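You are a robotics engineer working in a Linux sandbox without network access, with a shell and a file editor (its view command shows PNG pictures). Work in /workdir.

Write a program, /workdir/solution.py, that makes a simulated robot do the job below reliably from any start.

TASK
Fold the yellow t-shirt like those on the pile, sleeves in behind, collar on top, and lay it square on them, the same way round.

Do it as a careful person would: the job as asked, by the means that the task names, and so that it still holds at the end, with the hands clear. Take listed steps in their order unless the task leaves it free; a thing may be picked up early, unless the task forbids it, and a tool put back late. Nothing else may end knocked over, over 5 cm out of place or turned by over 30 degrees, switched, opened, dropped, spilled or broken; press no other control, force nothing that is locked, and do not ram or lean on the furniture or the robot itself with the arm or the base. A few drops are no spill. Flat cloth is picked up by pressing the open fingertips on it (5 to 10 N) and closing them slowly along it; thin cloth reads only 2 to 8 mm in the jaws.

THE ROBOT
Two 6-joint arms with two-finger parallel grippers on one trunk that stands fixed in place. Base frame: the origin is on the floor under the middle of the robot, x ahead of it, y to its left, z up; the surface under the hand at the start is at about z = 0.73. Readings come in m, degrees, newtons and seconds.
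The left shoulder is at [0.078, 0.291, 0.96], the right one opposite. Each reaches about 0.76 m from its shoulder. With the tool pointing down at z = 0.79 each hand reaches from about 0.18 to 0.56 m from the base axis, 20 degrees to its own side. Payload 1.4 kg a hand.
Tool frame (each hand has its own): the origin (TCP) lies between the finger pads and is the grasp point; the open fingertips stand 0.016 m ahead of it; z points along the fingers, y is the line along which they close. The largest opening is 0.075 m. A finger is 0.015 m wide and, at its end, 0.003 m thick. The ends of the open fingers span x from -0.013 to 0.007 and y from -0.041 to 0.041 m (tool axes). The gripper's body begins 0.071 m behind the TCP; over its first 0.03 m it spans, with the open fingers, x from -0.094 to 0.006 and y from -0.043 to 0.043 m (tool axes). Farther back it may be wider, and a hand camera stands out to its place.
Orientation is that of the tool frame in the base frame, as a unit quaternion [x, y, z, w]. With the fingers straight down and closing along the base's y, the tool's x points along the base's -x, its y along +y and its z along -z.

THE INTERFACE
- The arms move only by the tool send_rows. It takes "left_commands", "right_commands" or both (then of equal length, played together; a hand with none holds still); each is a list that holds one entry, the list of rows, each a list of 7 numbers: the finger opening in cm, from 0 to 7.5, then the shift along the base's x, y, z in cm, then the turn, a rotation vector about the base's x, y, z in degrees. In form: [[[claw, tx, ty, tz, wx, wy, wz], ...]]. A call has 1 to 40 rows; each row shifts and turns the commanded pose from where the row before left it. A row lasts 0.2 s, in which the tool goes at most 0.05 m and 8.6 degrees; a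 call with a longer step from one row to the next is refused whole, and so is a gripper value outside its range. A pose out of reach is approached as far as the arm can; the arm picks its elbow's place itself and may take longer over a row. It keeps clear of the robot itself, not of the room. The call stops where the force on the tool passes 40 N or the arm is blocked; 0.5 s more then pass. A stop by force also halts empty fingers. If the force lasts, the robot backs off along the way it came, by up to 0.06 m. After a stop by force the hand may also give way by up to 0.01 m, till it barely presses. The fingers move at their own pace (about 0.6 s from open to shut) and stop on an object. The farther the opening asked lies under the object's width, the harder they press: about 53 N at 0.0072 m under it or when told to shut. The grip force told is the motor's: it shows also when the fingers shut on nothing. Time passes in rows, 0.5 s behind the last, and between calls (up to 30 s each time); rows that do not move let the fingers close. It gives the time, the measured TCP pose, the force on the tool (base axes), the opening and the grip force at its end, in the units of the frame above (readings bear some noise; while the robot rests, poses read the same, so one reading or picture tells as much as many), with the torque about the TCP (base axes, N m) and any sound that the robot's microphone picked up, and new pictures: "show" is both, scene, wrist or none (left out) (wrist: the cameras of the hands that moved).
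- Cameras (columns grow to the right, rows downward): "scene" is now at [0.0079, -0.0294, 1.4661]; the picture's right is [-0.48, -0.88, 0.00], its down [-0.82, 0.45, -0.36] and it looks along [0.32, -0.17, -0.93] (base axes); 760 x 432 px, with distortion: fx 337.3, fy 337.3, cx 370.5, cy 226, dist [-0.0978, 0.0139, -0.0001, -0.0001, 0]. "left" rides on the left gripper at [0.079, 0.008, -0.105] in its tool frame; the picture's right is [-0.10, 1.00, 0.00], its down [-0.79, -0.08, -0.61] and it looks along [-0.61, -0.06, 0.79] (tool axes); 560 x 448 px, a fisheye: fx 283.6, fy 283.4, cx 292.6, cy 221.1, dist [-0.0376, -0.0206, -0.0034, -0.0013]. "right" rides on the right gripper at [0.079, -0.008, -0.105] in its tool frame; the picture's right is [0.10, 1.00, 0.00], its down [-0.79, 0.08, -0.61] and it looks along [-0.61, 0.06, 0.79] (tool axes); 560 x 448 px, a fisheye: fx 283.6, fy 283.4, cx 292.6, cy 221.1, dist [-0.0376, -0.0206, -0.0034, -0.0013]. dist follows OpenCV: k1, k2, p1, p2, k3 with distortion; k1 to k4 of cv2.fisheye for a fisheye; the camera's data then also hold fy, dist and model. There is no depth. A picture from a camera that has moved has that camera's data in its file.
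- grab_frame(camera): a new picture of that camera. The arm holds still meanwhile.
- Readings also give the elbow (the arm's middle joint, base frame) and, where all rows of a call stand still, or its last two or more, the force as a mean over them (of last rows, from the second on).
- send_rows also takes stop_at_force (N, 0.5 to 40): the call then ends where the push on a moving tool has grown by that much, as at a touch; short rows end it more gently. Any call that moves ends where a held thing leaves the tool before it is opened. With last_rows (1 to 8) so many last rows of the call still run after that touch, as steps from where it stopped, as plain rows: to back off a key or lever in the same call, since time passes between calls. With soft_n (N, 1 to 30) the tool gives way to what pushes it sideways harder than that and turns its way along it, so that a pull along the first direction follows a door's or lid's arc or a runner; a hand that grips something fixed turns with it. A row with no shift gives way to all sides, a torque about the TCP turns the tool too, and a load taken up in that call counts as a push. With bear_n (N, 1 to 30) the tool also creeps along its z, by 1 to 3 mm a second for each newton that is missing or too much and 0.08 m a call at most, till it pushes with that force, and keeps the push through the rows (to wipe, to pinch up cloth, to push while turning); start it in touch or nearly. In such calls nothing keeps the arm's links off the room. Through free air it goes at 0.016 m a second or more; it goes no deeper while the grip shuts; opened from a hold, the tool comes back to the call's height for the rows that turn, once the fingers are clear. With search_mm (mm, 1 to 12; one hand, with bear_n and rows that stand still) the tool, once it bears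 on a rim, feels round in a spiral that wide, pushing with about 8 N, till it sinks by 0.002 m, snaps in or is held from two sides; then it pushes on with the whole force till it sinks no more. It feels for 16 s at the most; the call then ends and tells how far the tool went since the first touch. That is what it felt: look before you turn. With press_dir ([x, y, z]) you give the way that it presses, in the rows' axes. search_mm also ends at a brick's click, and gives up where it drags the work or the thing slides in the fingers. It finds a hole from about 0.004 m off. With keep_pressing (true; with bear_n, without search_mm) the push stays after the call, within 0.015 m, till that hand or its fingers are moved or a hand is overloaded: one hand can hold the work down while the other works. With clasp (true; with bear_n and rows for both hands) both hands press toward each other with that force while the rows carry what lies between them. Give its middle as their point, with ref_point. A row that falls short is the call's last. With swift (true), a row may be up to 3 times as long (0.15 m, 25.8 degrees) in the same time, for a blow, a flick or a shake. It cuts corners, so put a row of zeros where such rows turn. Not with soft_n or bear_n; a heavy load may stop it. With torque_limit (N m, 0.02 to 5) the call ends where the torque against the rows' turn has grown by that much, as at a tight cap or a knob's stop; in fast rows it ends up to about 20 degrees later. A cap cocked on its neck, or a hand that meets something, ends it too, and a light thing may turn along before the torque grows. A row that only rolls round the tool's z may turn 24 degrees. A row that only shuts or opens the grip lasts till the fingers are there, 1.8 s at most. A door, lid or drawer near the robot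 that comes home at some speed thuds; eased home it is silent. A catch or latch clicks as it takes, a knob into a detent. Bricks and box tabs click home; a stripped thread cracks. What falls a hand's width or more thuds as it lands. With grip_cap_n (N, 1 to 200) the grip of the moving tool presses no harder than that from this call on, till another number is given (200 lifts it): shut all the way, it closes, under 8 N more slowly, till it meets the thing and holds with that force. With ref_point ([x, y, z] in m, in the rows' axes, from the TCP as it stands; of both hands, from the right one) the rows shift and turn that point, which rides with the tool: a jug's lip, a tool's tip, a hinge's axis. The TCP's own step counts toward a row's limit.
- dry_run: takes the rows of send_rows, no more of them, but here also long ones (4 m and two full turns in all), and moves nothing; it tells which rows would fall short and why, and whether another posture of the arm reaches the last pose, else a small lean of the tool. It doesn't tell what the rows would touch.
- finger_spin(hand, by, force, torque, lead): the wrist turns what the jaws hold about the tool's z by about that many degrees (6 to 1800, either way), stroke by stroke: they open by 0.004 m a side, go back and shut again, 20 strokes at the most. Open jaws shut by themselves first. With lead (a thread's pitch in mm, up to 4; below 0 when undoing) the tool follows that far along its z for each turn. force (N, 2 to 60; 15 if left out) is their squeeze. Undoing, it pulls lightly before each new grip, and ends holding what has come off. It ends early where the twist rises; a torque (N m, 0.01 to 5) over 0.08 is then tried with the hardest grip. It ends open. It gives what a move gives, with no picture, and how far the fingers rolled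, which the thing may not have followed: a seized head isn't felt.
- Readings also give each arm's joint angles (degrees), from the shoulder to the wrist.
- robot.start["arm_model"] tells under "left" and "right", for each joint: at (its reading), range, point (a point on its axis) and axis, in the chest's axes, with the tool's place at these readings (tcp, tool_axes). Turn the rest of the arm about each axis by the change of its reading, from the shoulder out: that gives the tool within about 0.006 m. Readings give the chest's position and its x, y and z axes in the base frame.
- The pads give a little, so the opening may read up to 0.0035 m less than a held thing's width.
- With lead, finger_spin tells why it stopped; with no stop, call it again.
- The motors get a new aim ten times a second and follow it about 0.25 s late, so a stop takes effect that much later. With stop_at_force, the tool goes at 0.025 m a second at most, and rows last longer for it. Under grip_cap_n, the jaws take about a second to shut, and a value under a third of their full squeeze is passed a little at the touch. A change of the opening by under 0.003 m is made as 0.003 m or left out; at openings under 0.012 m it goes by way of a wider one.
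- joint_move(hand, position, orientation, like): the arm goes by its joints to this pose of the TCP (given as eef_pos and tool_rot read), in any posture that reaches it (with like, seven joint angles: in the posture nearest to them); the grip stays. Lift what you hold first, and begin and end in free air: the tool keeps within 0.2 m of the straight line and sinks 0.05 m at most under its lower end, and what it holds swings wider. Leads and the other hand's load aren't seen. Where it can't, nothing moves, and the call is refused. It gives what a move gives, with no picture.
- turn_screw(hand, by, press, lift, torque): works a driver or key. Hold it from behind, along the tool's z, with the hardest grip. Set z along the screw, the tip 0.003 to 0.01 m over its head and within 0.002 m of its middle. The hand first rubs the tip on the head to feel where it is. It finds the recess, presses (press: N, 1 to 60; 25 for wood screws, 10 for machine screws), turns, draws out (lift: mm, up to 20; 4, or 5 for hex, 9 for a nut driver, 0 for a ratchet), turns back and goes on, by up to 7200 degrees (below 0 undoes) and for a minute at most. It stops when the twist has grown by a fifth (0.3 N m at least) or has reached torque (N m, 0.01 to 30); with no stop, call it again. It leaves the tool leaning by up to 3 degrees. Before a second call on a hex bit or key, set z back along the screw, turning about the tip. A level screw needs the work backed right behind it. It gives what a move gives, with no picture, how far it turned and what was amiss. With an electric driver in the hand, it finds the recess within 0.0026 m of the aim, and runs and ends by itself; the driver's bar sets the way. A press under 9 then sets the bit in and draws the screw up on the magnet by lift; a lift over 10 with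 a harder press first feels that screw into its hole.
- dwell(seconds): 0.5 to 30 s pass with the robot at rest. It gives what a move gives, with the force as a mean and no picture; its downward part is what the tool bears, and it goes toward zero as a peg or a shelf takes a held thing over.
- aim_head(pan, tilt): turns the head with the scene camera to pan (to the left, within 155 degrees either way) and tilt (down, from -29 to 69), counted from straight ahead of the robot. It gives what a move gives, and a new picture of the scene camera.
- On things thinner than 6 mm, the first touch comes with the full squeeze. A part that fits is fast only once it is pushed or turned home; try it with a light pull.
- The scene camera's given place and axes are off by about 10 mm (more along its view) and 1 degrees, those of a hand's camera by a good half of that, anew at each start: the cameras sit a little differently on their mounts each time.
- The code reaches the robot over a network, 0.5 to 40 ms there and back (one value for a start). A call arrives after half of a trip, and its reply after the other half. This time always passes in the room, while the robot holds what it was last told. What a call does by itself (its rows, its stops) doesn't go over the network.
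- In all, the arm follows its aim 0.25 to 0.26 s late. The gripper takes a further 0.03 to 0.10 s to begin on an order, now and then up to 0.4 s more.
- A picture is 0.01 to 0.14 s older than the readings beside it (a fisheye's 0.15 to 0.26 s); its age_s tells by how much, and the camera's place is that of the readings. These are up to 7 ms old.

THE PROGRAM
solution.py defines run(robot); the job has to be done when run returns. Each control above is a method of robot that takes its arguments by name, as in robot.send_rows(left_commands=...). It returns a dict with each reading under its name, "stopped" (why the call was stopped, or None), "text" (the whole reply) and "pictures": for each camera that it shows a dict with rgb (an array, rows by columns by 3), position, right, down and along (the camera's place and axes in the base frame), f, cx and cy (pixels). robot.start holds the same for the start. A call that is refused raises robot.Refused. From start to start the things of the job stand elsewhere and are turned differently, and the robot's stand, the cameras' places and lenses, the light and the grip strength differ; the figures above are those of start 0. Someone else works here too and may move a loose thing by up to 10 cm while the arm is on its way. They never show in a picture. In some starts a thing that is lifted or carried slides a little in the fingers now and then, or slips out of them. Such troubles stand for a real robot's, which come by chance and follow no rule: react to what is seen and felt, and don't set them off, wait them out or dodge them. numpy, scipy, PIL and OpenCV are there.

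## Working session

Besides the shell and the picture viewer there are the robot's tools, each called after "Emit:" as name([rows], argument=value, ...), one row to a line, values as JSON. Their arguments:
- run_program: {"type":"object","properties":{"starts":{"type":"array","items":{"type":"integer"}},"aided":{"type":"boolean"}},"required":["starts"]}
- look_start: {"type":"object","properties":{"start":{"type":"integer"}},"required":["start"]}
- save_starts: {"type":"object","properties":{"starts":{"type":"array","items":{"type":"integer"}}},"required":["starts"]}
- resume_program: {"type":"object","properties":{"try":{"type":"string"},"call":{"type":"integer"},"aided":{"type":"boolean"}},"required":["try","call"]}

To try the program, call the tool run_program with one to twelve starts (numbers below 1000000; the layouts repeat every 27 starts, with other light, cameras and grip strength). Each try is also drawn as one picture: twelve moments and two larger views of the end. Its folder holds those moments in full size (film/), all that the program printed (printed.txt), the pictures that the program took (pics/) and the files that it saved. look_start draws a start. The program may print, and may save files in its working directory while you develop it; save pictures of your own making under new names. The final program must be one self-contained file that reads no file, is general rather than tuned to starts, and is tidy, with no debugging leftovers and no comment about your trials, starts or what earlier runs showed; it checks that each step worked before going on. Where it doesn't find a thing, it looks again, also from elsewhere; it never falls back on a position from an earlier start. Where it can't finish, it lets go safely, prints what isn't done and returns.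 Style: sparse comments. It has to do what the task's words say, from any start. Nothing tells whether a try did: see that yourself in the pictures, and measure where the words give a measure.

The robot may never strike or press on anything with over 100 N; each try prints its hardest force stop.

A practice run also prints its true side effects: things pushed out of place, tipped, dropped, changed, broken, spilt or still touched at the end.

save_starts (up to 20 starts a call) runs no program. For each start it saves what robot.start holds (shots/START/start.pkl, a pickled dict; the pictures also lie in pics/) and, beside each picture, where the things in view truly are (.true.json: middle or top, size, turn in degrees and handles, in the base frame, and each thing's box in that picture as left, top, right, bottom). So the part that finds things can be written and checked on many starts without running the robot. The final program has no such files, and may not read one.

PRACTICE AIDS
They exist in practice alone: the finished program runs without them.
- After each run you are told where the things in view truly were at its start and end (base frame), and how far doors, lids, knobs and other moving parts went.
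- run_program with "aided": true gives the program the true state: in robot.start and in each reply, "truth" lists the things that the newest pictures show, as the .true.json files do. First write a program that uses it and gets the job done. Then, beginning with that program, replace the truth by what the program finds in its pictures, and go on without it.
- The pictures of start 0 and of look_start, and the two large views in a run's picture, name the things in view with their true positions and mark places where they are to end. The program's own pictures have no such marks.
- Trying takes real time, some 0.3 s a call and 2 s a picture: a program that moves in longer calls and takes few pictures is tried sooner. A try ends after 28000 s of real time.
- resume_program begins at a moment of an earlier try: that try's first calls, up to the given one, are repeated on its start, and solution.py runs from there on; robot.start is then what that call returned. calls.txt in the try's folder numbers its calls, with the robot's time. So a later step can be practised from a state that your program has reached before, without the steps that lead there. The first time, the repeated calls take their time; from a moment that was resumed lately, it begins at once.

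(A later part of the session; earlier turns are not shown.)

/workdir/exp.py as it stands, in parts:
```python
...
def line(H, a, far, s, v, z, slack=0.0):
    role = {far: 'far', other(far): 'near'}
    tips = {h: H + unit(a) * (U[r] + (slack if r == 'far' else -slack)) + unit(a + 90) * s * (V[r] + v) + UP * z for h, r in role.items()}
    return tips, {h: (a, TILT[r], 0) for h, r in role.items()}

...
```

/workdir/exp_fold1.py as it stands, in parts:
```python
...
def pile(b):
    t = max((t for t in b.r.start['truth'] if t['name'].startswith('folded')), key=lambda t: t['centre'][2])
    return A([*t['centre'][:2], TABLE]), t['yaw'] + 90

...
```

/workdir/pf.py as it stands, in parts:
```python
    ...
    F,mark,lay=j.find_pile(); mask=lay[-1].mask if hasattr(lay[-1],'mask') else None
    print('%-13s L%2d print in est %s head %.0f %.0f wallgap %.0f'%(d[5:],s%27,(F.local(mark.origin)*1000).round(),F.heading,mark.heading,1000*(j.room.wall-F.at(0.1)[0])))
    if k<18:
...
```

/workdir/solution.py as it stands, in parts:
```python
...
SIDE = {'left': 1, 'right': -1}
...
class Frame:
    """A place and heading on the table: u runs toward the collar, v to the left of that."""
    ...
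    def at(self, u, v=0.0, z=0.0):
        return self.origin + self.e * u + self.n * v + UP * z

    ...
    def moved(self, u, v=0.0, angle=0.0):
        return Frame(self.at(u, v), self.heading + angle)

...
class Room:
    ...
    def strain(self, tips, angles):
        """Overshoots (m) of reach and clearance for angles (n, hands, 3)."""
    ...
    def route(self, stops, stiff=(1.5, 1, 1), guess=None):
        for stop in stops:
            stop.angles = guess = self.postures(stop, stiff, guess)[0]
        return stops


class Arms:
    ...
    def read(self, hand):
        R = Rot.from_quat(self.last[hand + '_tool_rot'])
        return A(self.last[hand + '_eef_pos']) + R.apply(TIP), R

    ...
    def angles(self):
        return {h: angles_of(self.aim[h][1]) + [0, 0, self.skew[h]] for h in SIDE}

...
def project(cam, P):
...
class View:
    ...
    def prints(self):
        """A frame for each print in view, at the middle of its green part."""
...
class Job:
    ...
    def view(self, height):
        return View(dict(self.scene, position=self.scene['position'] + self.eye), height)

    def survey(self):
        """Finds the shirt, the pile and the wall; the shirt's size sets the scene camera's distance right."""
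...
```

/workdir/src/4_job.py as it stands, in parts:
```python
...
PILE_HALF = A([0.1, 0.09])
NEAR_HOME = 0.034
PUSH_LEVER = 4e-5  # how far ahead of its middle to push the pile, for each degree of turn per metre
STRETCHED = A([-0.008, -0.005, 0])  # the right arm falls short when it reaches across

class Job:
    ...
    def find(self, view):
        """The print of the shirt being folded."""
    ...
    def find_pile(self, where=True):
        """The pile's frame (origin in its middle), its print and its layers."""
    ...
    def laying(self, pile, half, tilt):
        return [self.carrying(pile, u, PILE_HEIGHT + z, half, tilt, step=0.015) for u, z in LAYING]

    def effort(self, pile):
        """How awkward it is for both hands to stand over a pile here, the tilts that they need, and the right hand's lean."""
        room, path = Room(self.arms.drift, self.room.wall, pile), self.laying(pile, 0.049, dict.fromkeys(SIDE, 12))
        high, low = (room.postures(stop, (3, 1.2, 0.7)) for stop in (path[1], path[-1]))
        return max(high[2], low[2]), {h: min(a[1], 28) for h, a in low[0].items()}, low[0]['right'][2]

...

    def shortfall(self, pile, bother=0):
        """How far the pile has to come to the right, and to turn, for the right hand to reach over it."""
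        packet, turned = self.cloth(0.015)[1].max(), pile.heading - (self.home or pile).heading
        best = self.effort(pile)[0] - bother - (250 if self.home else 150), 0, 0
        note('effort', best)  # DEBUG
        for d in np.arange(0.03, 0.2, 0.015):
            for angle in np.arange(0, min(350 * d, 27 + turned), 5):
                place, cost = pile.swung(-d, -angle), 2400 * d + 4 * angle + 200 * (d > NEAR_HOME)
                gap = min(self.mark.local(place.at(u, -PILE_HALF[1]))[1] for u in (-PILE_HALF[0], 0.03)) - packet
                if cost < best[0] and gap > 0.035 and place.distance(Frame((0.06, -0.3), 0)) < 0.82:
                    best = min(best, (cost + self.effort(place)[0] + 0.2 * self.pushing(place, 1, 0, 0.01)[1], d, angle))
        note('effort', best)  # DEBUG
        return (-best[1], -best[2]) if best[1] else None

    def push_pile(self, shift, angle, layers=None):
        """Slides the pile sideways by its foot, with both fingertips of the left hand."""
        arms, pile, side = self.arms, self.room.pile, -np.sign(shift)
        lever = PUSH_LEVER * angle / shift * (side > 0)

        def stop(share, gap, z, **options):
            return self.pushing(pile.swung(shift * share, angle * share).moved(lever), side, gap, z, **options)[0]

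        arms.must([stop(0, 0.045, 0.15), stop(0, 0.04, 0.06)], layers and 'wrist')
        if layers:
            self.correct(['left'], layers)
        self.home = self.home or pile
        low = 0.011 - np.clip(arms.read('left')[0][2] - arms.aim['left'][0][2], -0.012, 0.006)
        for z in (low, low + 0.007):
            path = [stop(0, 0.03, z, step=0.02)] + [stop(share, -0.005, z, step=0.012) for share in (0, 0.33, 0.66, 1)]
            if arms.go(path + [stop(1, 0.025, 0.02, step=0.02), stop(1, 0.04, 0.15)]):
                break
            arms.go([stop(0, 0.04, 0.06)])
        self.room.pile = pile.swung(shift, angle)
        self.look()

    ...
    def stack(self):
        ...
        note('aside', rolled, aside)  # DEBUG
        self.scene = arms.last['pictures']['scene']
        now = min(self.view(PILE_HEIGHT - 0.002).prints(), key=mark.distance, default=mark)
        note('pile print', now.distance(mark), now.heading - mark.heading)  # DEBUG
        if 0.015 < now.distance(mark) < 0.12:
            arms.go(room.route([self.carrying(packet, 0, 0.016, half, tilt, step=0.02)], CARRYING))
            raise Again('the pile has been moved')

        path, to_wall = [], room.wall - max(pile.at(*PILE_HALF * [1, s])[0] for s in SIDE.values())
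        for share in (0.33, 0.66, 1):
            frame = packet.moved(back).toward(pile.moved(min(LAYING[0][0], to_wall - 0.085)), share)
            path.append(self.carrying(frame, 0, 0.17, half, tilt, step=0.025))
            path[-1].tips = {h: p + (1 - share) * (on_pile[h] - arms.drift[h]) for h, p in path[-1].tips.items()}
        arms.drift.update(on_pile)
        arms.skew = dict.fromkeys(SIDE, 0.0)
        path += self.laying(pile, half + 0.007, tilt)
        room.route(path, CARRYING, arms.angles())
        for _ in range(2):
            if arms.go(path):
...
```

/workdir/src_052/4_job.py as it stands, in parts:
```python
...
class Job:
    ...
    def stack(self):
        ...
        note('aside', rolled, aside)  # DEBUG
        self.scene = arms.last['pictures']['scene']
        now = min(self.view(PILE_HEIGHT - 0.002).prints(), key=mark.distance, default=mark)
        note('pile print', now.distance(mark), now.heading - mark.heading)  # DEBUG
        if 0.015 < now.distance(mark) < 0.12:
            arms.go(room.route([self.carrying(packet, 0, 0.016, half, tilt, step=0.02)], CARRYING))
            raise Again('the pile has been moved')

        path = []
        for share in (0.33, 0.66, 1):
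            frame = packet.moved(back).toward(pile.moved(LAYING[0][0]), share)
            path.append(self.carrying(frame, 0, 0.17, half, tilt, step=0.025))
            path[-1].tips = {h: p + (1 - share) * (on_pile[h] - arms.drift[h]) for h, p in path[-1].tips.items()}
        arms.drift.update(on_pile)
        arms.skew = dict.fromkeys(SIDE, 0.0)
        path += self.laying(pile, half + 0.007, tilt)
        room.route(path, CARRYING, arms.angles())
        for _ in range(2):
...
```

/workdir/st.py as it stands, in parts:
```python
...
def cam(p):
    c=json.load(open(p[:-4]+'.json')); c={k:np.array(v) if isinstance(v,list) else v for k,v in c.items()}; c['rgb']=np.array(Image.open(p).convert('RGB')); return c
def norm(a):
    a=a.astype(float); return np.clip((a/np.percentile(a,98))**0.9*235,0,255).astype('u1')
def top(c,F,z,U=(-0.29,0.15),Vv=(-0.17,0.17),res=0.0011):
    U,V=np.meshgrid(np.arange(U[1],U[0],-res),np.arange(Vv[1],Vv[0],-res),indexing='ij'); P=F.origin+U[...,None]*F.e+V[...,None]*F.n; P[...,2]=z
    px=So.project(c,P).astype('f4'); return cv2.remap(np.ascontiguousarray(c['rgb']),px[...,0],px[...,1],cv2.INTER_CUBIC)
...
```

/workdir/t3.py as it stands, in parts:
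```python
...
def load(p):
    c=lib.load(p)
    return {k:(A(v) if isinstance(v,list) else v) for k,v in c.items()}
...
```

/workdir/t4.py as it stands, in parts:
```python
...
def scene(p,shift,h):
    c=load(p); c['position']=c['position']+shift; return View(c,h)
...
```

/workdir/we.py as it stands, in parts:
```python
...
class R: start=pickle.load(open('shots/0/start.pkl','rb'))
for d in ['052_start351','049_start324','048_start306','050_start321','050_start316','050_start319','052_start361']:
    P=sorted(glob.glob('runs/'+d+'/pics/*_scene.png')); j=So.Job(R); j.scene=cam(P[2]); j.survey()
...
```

View /workdir/v/a.png

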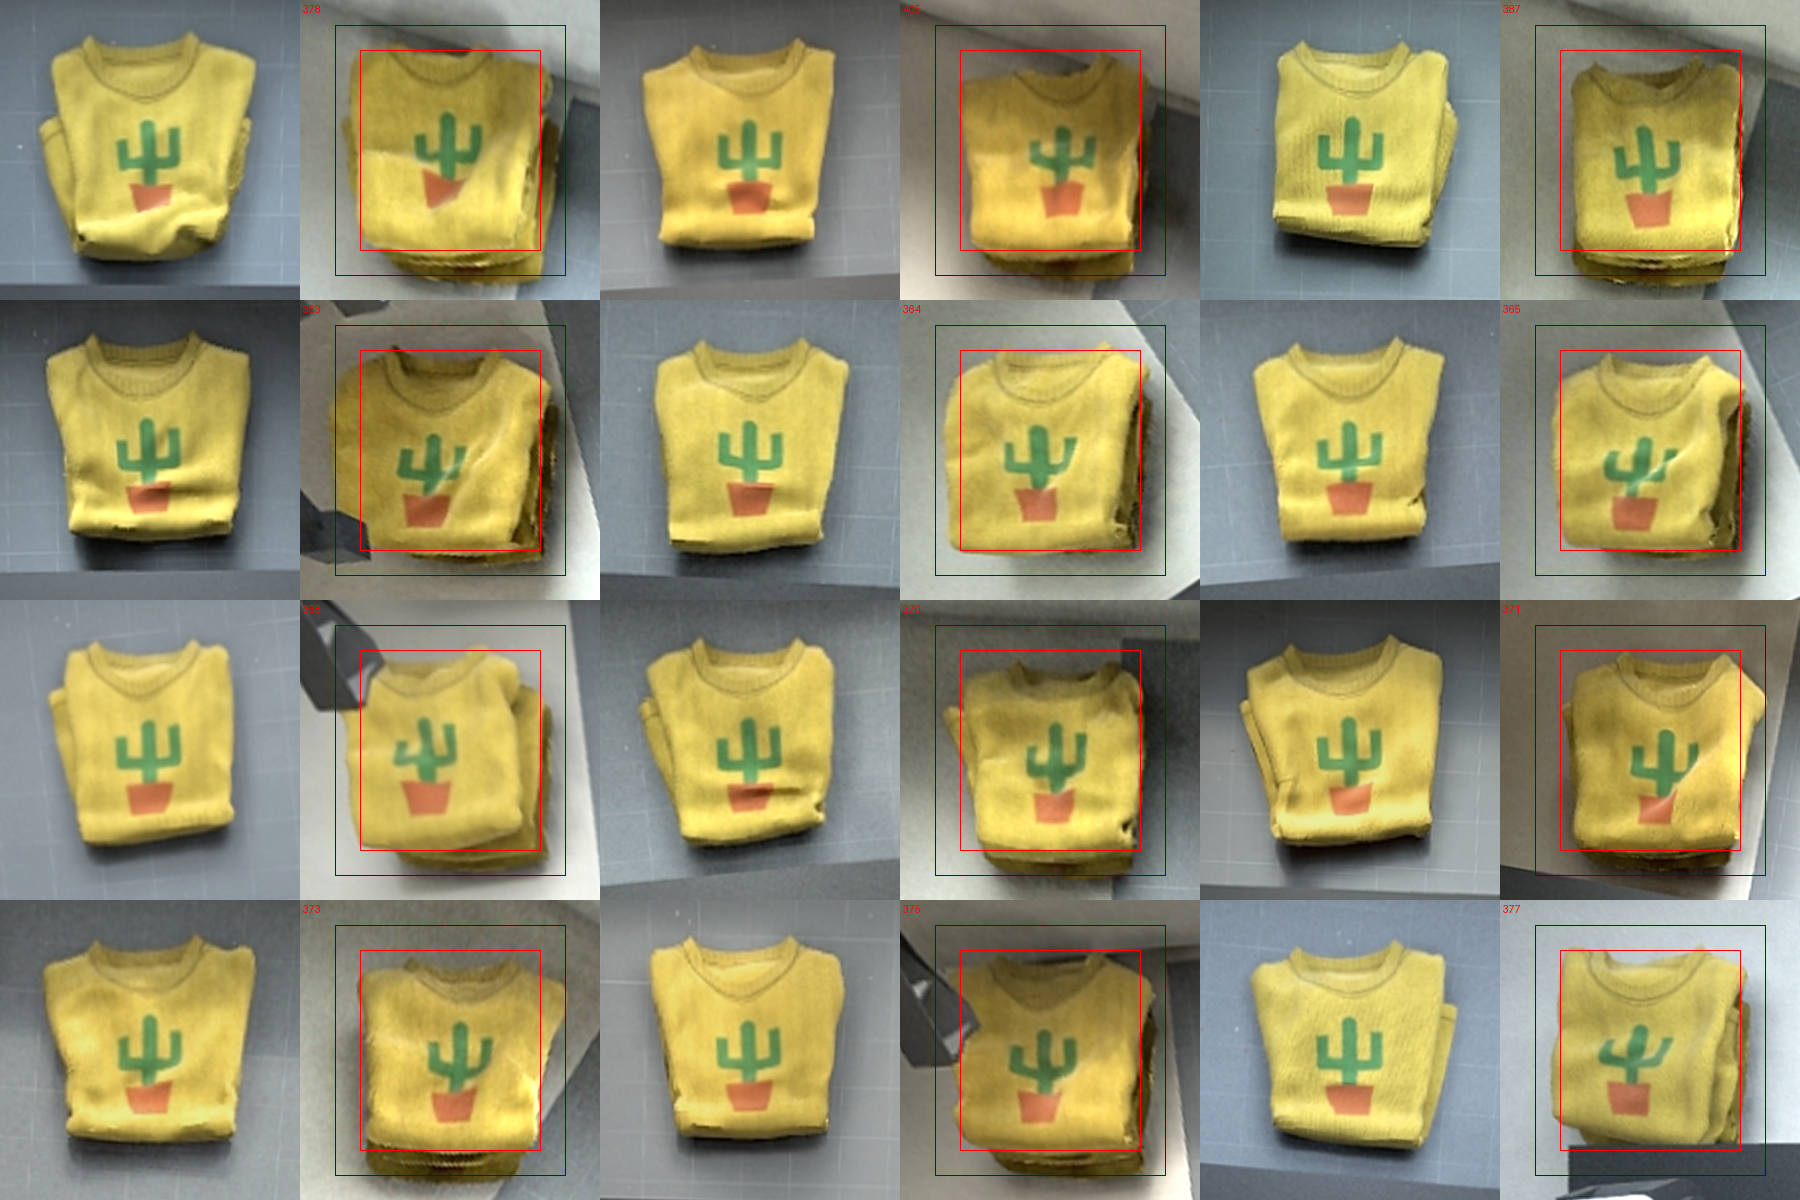

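```bash
cd /workdir && python3 - <<'E'
import glob,numpy as np,cv2,pickle
from PIL import Image,ImageDraw
from st import cam,norm,top
import solution as So
class R: start=pickle.load(open('shots/0/start.pkl','rb'))
W=Image.new('RGB',(1800,1050))
for r,d in enumerate(['053_start378','053_start405']):
    P=sorted(glob.glob(f'runs/{d}/pics/*_scene.png')); j=So.Job(R); j.scene=cam(P[2]); j.survey(); H=j.room.pile; print(d,'wall',j.room.wall,[p[-13:-10] for p in P])
    for k,p in enumerate(P[5:11]):
        j.scene=cam(p); z=0.039 if p<P[-2] else 0.072
        m=min(j.view(z).prints(),key=H.distance,default=None)
        if m: print('  ',p[-13:],m.origin.round(3),round(m.heading))
        c=dict(j.scene,position=j.scene['position']+j.eye)
        im=Image.fromarray(norm(top(c,So.Frame(H.origin,0),0.73+z,(-0.15,0.2),(-0.19,0.11),0.001))); D=ImageDraw.Draw(im); D.text((3,3),d[-3:]+' '+p[-13:],fill='red'); y=(0.2-(j.room.wall-H.origin[0]))*1000; D.line([0,y,300,y],fill='red'); W.paste(im,(k*300,r*350))
T={l.split()[0]:np.array(l.split()[1:],float) for l in open('T053.txt')}
for k,s in enumerate(['378','363','370','371','373']):
    c=cam(sorted(glob.glob(f'runs/053_start{s}/pics/*_scene.png'))[-1]); x=T[s]; px=So.project(c,np.array([[x[4],x[5],0.78]]))[0]
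    a=cv2.resize(cv2.getRectSubPix(c['rgb'],(140,140),(float(px[0]),float(px[1]))),(350,350),interpolation=cv2.INTER_CUBIC); im=Image.fromarray(norm(a)); ImageDraw.Draw(im).text((3,3),s,fill='red'); W.paste(im,(k*360,700))
W.save('v/b.png')
E
```

```text
053_start378 wall 0.637 ['000', '001', '002', '019', '035', '045', '049', '060', '063', '072', '077', '080']
   045_scene.png [0.456 0.362 0.73 ] 19
   049_scene.png [0.487 0.288 0.73 ] 18
   060_scene.png [0.298 0.003 0.73 ] -1
   063_scene.png [0.487 0.288 0.73 ] 18
   072_scene.png [0.329 0.008 0.73 ] 1
   077_scene.png [0.504 0.284 0.73 ] 0
053_start405 wall 0.647 ['000', '001', '002', '019', '035', '045', '049', '053', '064', '069', '072']
   045_scene.png [0.458 0.339 0.73 ] 19
   049_scene.png [0.47  0.314 0.73 ] 17
   053_scene.png [0.489 0.287 0.73 ] 15
   064_scene.png [ 0.352 -0.01   0.73 ] -2
   069_scene.png [0.497 0.27  0.73 ] 12
   072_scene.png [0.493 0.313 0.73 ] 20
```

View /workdir/v/b.png

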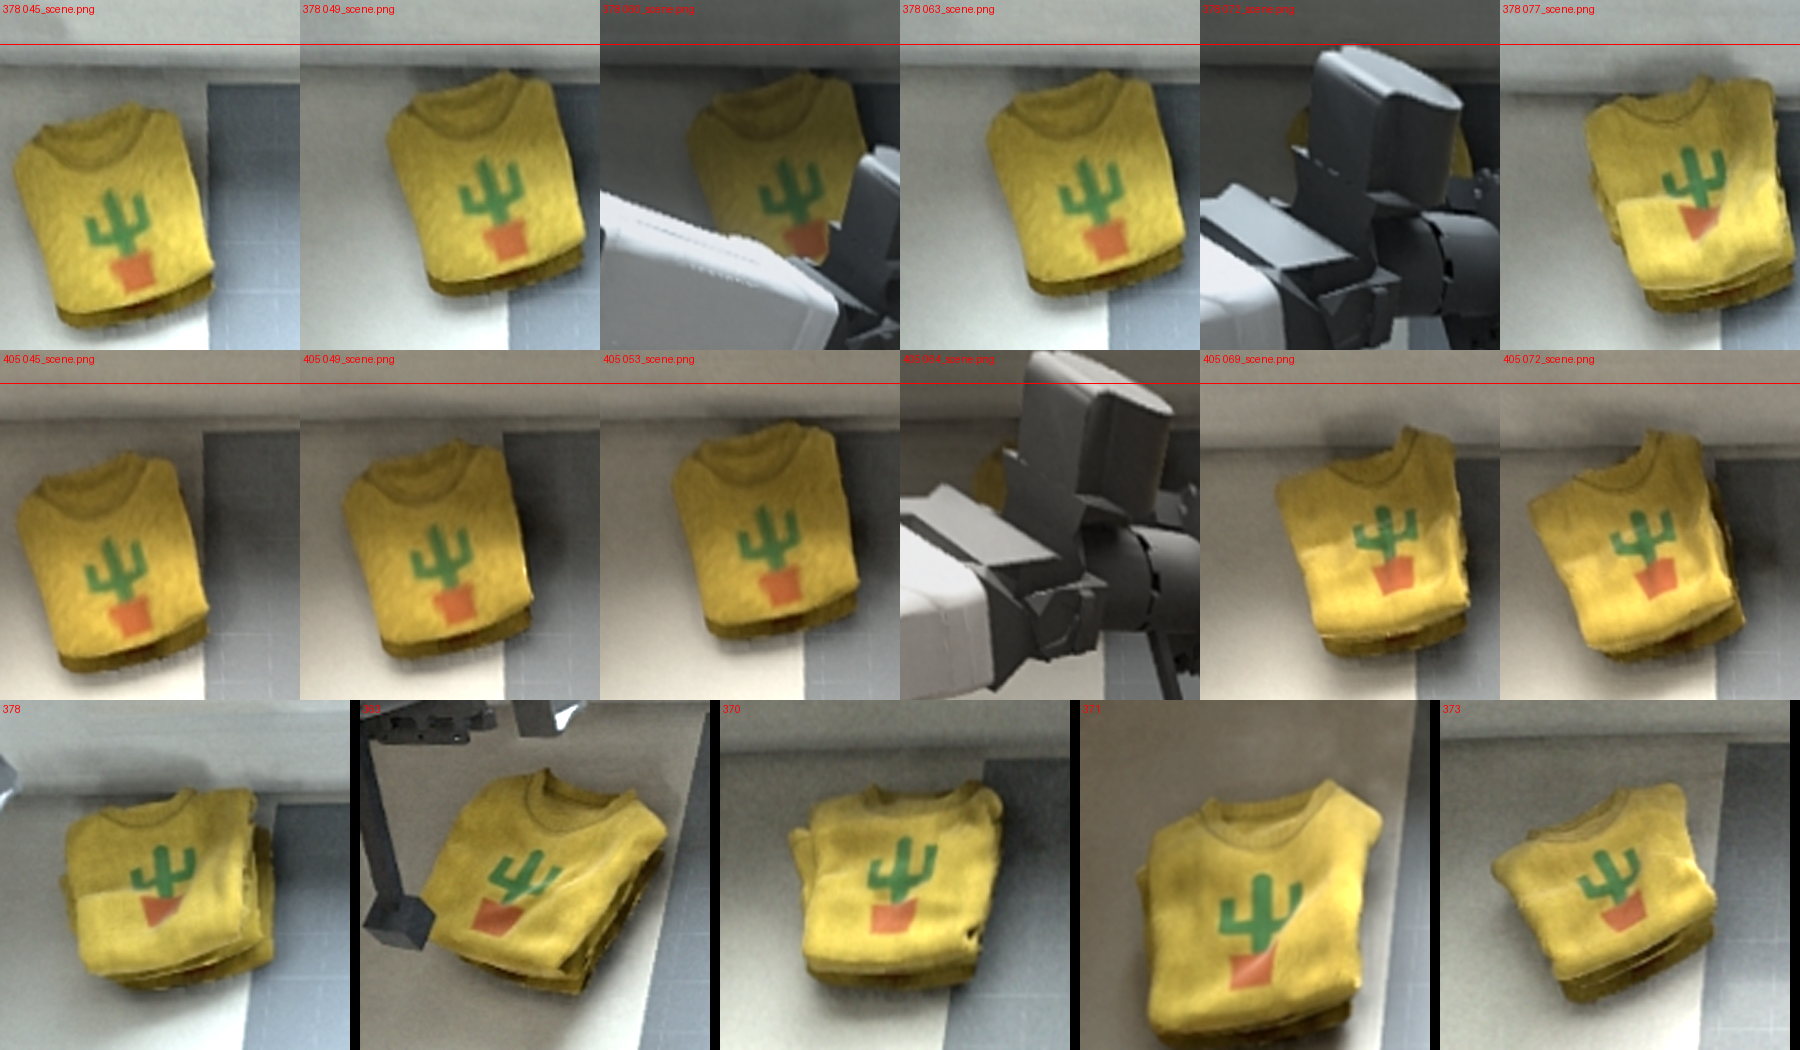

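```bash
cd /workdir && python3 - <<'E'
p='src/4_job.py'; t=open(p).read()
def rep(a,b):
    global t
    assert a in t,a; t=t.replace(a,b)
rep("        lever = PUSH_LEVER * angle / shift * (side > 0)\n","")
rep(".moved(lever)","")
rep("PUSH_LEVER = 4e-5  # how far ahead of its middle to push the pile, for each degree of turn per metre\n","")
rep("        path, to_wall = [], room.wall - max(pile.at(*PILE_HALF * [1, s])[0] for s in SIDE.values())\n","        path = []\n")
rep("to_wall - 0.085","self.to_wall(pile) - 0.085")
rep('''    def shortfall(self, pile, bother=0):
''','''    def to_wall(self, pile):
        return self.room.wall - max(pile.at(*PILE_HALF * [1, s])[0] for s in SIDE.values())

    def shortfall(self, pile, bother=0):
''')
rep('''        for d in np.arange(0.03, 0.2, 0.015):
''','''        most = 0.2
        if pile.heading > 10 and self.to_wall(pile) < 0.065:
            # Pushed on its side, this pile heads for the wall: one nudge at most.
            most = 0 if self.home else NEAR_HOME
        for d in np.arange(0.03, most, 0.015):
''')
open(p,'w').write(t)
E
python3 b.py && timeout 300 python3 fake.py 14 2>&1 | tail -2; rm -f log.txt; python3 build.py final && diff final_052.py solution.py
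cat > wd.py <<'E'
import glob,pickle,numpy as np
import solution as So
from st import cam
class R: start=pickle.load(open('shots/0/start.pkl','rb'))
for d,dl,dr in [('053_start405',(0,0),(-10,-20)),('047_start108',(-3,4),(-14,-19)),('049_start324',(-5,-2),(-16,-21)),('048_start306',(0,0),(0,0))]:
    P=sorted(glob.glob('runs/'+d+'/pics/*_scene.png')); j=So.Job(R); j.scene=cam(P[2]); j.survey()
    for p in P[3:6]: j.scene=cam(p); j.find(j.view(0.008))
    j.arms.drift['left']=np.array([*dl,0])/1000; j.arms.drift['right']=np.array([*dr,0])/1000
    F=j.room.pile=j.find_pile()[0]; print(d,'first',j.shortfall(F),'gap %.0f'%(1000*j.to_wall(F))); j.home=F
    for p in P[6:8]:
        j.scene=cam(p)
        try: F=j.room.pile=j.find_pile()[0]
        except Exception: continue
        e=j.effort(F); path=j.room.route(j.laying(F,0.055,e[1]),So.CARRYING)
        print('   ',F.origin.round(3),'head %.0f gap %.0f effort %.0f'%(F.heading,1000*j.to_wall(F),e[0]),j.shortfall(F),[[a.round().astype(int).tolist() for a in s.angles.values()] for s in path[1::2]],'over',[round(1000*j.room.strain(s.tips,np.array([list(s.angles.values())])).max(),1) for s in path])
E
python3 wd.py
```

```text
  #pile print 0.000 0.000
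  #top [-0.037,-0.019] 5.660
839a840,842
>     def to_wall(self, pile):
>         return self.room.wall - max(pile.at(*PILE_HALF * [1, s])[0] for s in SIDE.values())
> 
844c847,851
<         for d in np.arange(0.03, 0.2, 0.015):
---
>         most = 0.2
>         if pile.heading > 10 and self.to_wall(pile) < 0.065:
>             # Pushed on its side, this pile heads for the wall: one nudge at most.
>             most = 0 if self.home else NEAR_HOME
>         for d in np.arange(0.03, most, 0.015):
984c991
<             frame = packet.moved(back).toward(pile.moved(LAYING[0][0]), share)
---
>             frame = packet.moved(back).toward(pile.moved(min(LAYING[0][0], self.to_wall(pile) - 0.085)), share)
053_start405 first (np.float64(-0.03), np.float64(-10.0)) gap 45
    [0.494 0.32  0.73 ] head 16 gap 32 effort 1149 None [[[16, 13, -35], [13, 32, 71]], [[16, 13, -35], [9, 40, 71]]] over [np.float64(0.1), np.float64(0.3), np.float64(1.0), np.float64(1.2)]
    [0.514 0.292 0.73 ] head 13 gap 15 effort 1086 None [[[13, 20, -35], [11, 33, 60]], [[13, 20, -39], [9, 41, 57]]] over [np.float64(0.1), np.float64(0.2), np.float64(0.7), np.float64(0.6)]
047_start108 first (np.float64(-0.03), np.float64(-10.0)) gap 39
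    [0.483 0.326 0.73 ] head 14 gap 28 effort 989 None [[[14, 16, -35], [12, 31, 68]], [[14, 16, -35], [9, 38, 71]]] over [np.float64(0.1), np.float64(0.2), np.float64(0.5), np.float64(0.9)]
    [0.49  0.295 0.73 ] head 15 gap 18 effort 977 None [[[15, 17, -35], [14, 32, 58]], [[15, 17, -36], [12, 40, 52]]] over [np.float64(0.2), np.float64(0.4), np.float64(0.6), np.float64(0.6)]
049_start324 first (np.float64(-0.03), np.float64(-10.0)) gap 41
    [0.476 0.323 0.73 ] head 17 gap 29 effort 1057 None [[[17, 12, -35], [15, 32, 70]], [[17, 12, -35], [11, 39, 71]]] over [np.float64(0.1), np.float64(0.2), np.float64(0.6), np.float64(1.0)]
    [0.488 0.293 0.73 ] head 17 gap 17 effort 1026 None [[[17, 15, -35], [15, 33, 58]], [[17, 15, -37], [13, 41, 52]]] over [np.float64(0.2), np.float64(0.6), np.float64(0.6), np.float64(0.6)]
048_start306 first (np.float64(-0.03), np.float64(-10.0)) gap 51
    [0.561 0.226 0.73 ] head 7 gap 54 effort 316 None [[[7, 16, -35], [7, 28, 45]], [[7, 16, -35], [7, 29, 54]]] over [np.float64(0.0), np.float64(0.0), np.float64(0.1), np.float64(0.1)]
    [0.461 0.216 0.73 ] head 6 gap 155 effort 1 None [[[6, 12, -35], [6, 13, 35]], [[6, 12, -35], [6, 13, 36]]] over [np.float64(-14.5), np.float64(-8.5), np.float64(0.1), np.float64(-0.0)]
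```

View /workdir/runs/053_start378/pics/060_scene.png

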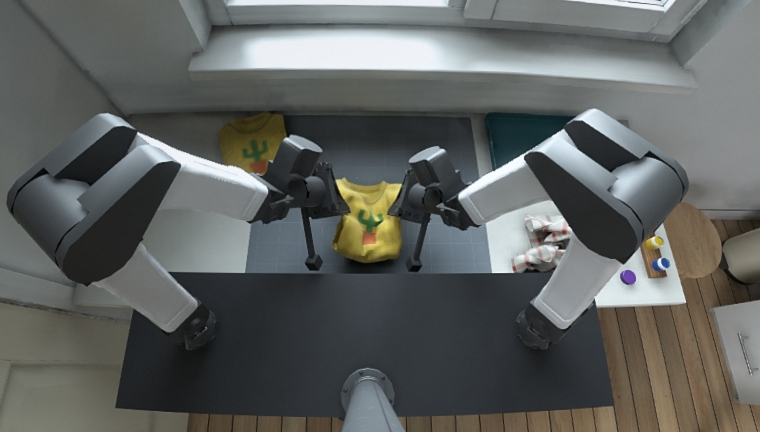

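```bash
cd /workdir && cp solution.py final_054.py && python3 -c "import ast;ast.parse(open('solution.py').read());print('ok')" && wc -l solution.py && diff final_052.py solution.py; ls
```

```text
ok
1110 solution.py
839a840,842
>     def to_wall(self, pile):
>         return self.room.wall - max(pile.at(*PILE_HALF * [1, s])[0] for s in SIDE.values())
> 
844c847,851
<         for d in np.arange(0.03, 0.2, 0.015):
---
>         most = 0.2
>         if pile.heading > 10 and self.to_wall(pile) < 0.065:
>             # Pushed on its side, this pile heads for the wall: one nudge at most.
>             most = 0 if self.home else NEAR_HOME
>         for d in np.arange(0.03, most, 0.015):
984c991
<             frame = packet.moved(back).toward(pile.moved(LAYING[0][0]), share)
---
>             frame = packet.moved(back).toward(pile.moved(min(LAYING[0][0], self.to_wall(pile) - 0.085)), share)
T048.txt
T050.txt
T052.txt
T053.txt
ab.py
air.py
b.py
b2.py
base.py
bi.py
build.py
bv.npy
bv.py
dr.py
dry.py
ev.py
exp.py
exp_010.py
exp_015.py
exp_016.py
exp_017.py
exp_018.py
exp_022.py
exp_fold1.py
fake.py
fin.py
final_048.py
final_050.py
final_052.py
final_053.py
final_054.py
fit2.py
fit3.py
fit4.py
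fitcol.py
fl.py
fl2.py
fw.py
gj.py
gs.py
gt.py
gt2.py
head.py
hf.py
hg.py
hm.py
hs.py
kin.py
kin_018.py
lf.py
lg.sh
lib.py
ll.py
look.py
lz.py
m2.py
m2b.py
m2c.py
mk.py
nk.py
off.py
old
pe.py
pf.py
pics
pk.py
pk2.py
pl.py
pm.py
pp.py
pq.py
ps.py
pv.py
reach.py
rep.py
rg.py
rg2.py
rs.py
rs_work.py
rt.py
runs
rz.py
scan.py
see.py
see_022.py
see_new.py
seq.py
seq2.py
setlay.py
setvar.py
sf.py
sh.py
sh2.py
sh3.py
shots
sk.py
sk2.py
sk3.py
sl.npy
sl.py
sm.py
solution.py
sq.py
src
src_025
src_026
src_027
src_029
src_030
src_031
src_032
src_033
src_034
src_035
src_039
src_042
src_044
src_046
src_047
src_048
src_049
src_050
src_052
src_053
ss.py
st.py
start0
state_035_19.json
state_035_4.json
state_042_133.json
t1.py
t10.py
t11.py
t12.py
t13.py
t14.py
t15.py
t16.py
t17.py
t18.py
t19.py
t2.py
t20.py
t3.py
t4.py
t5.py
t6.py
t7.py
t8.py
t9.py
tr.py
v
wc.py
wd.py
we.py
ww.py
```

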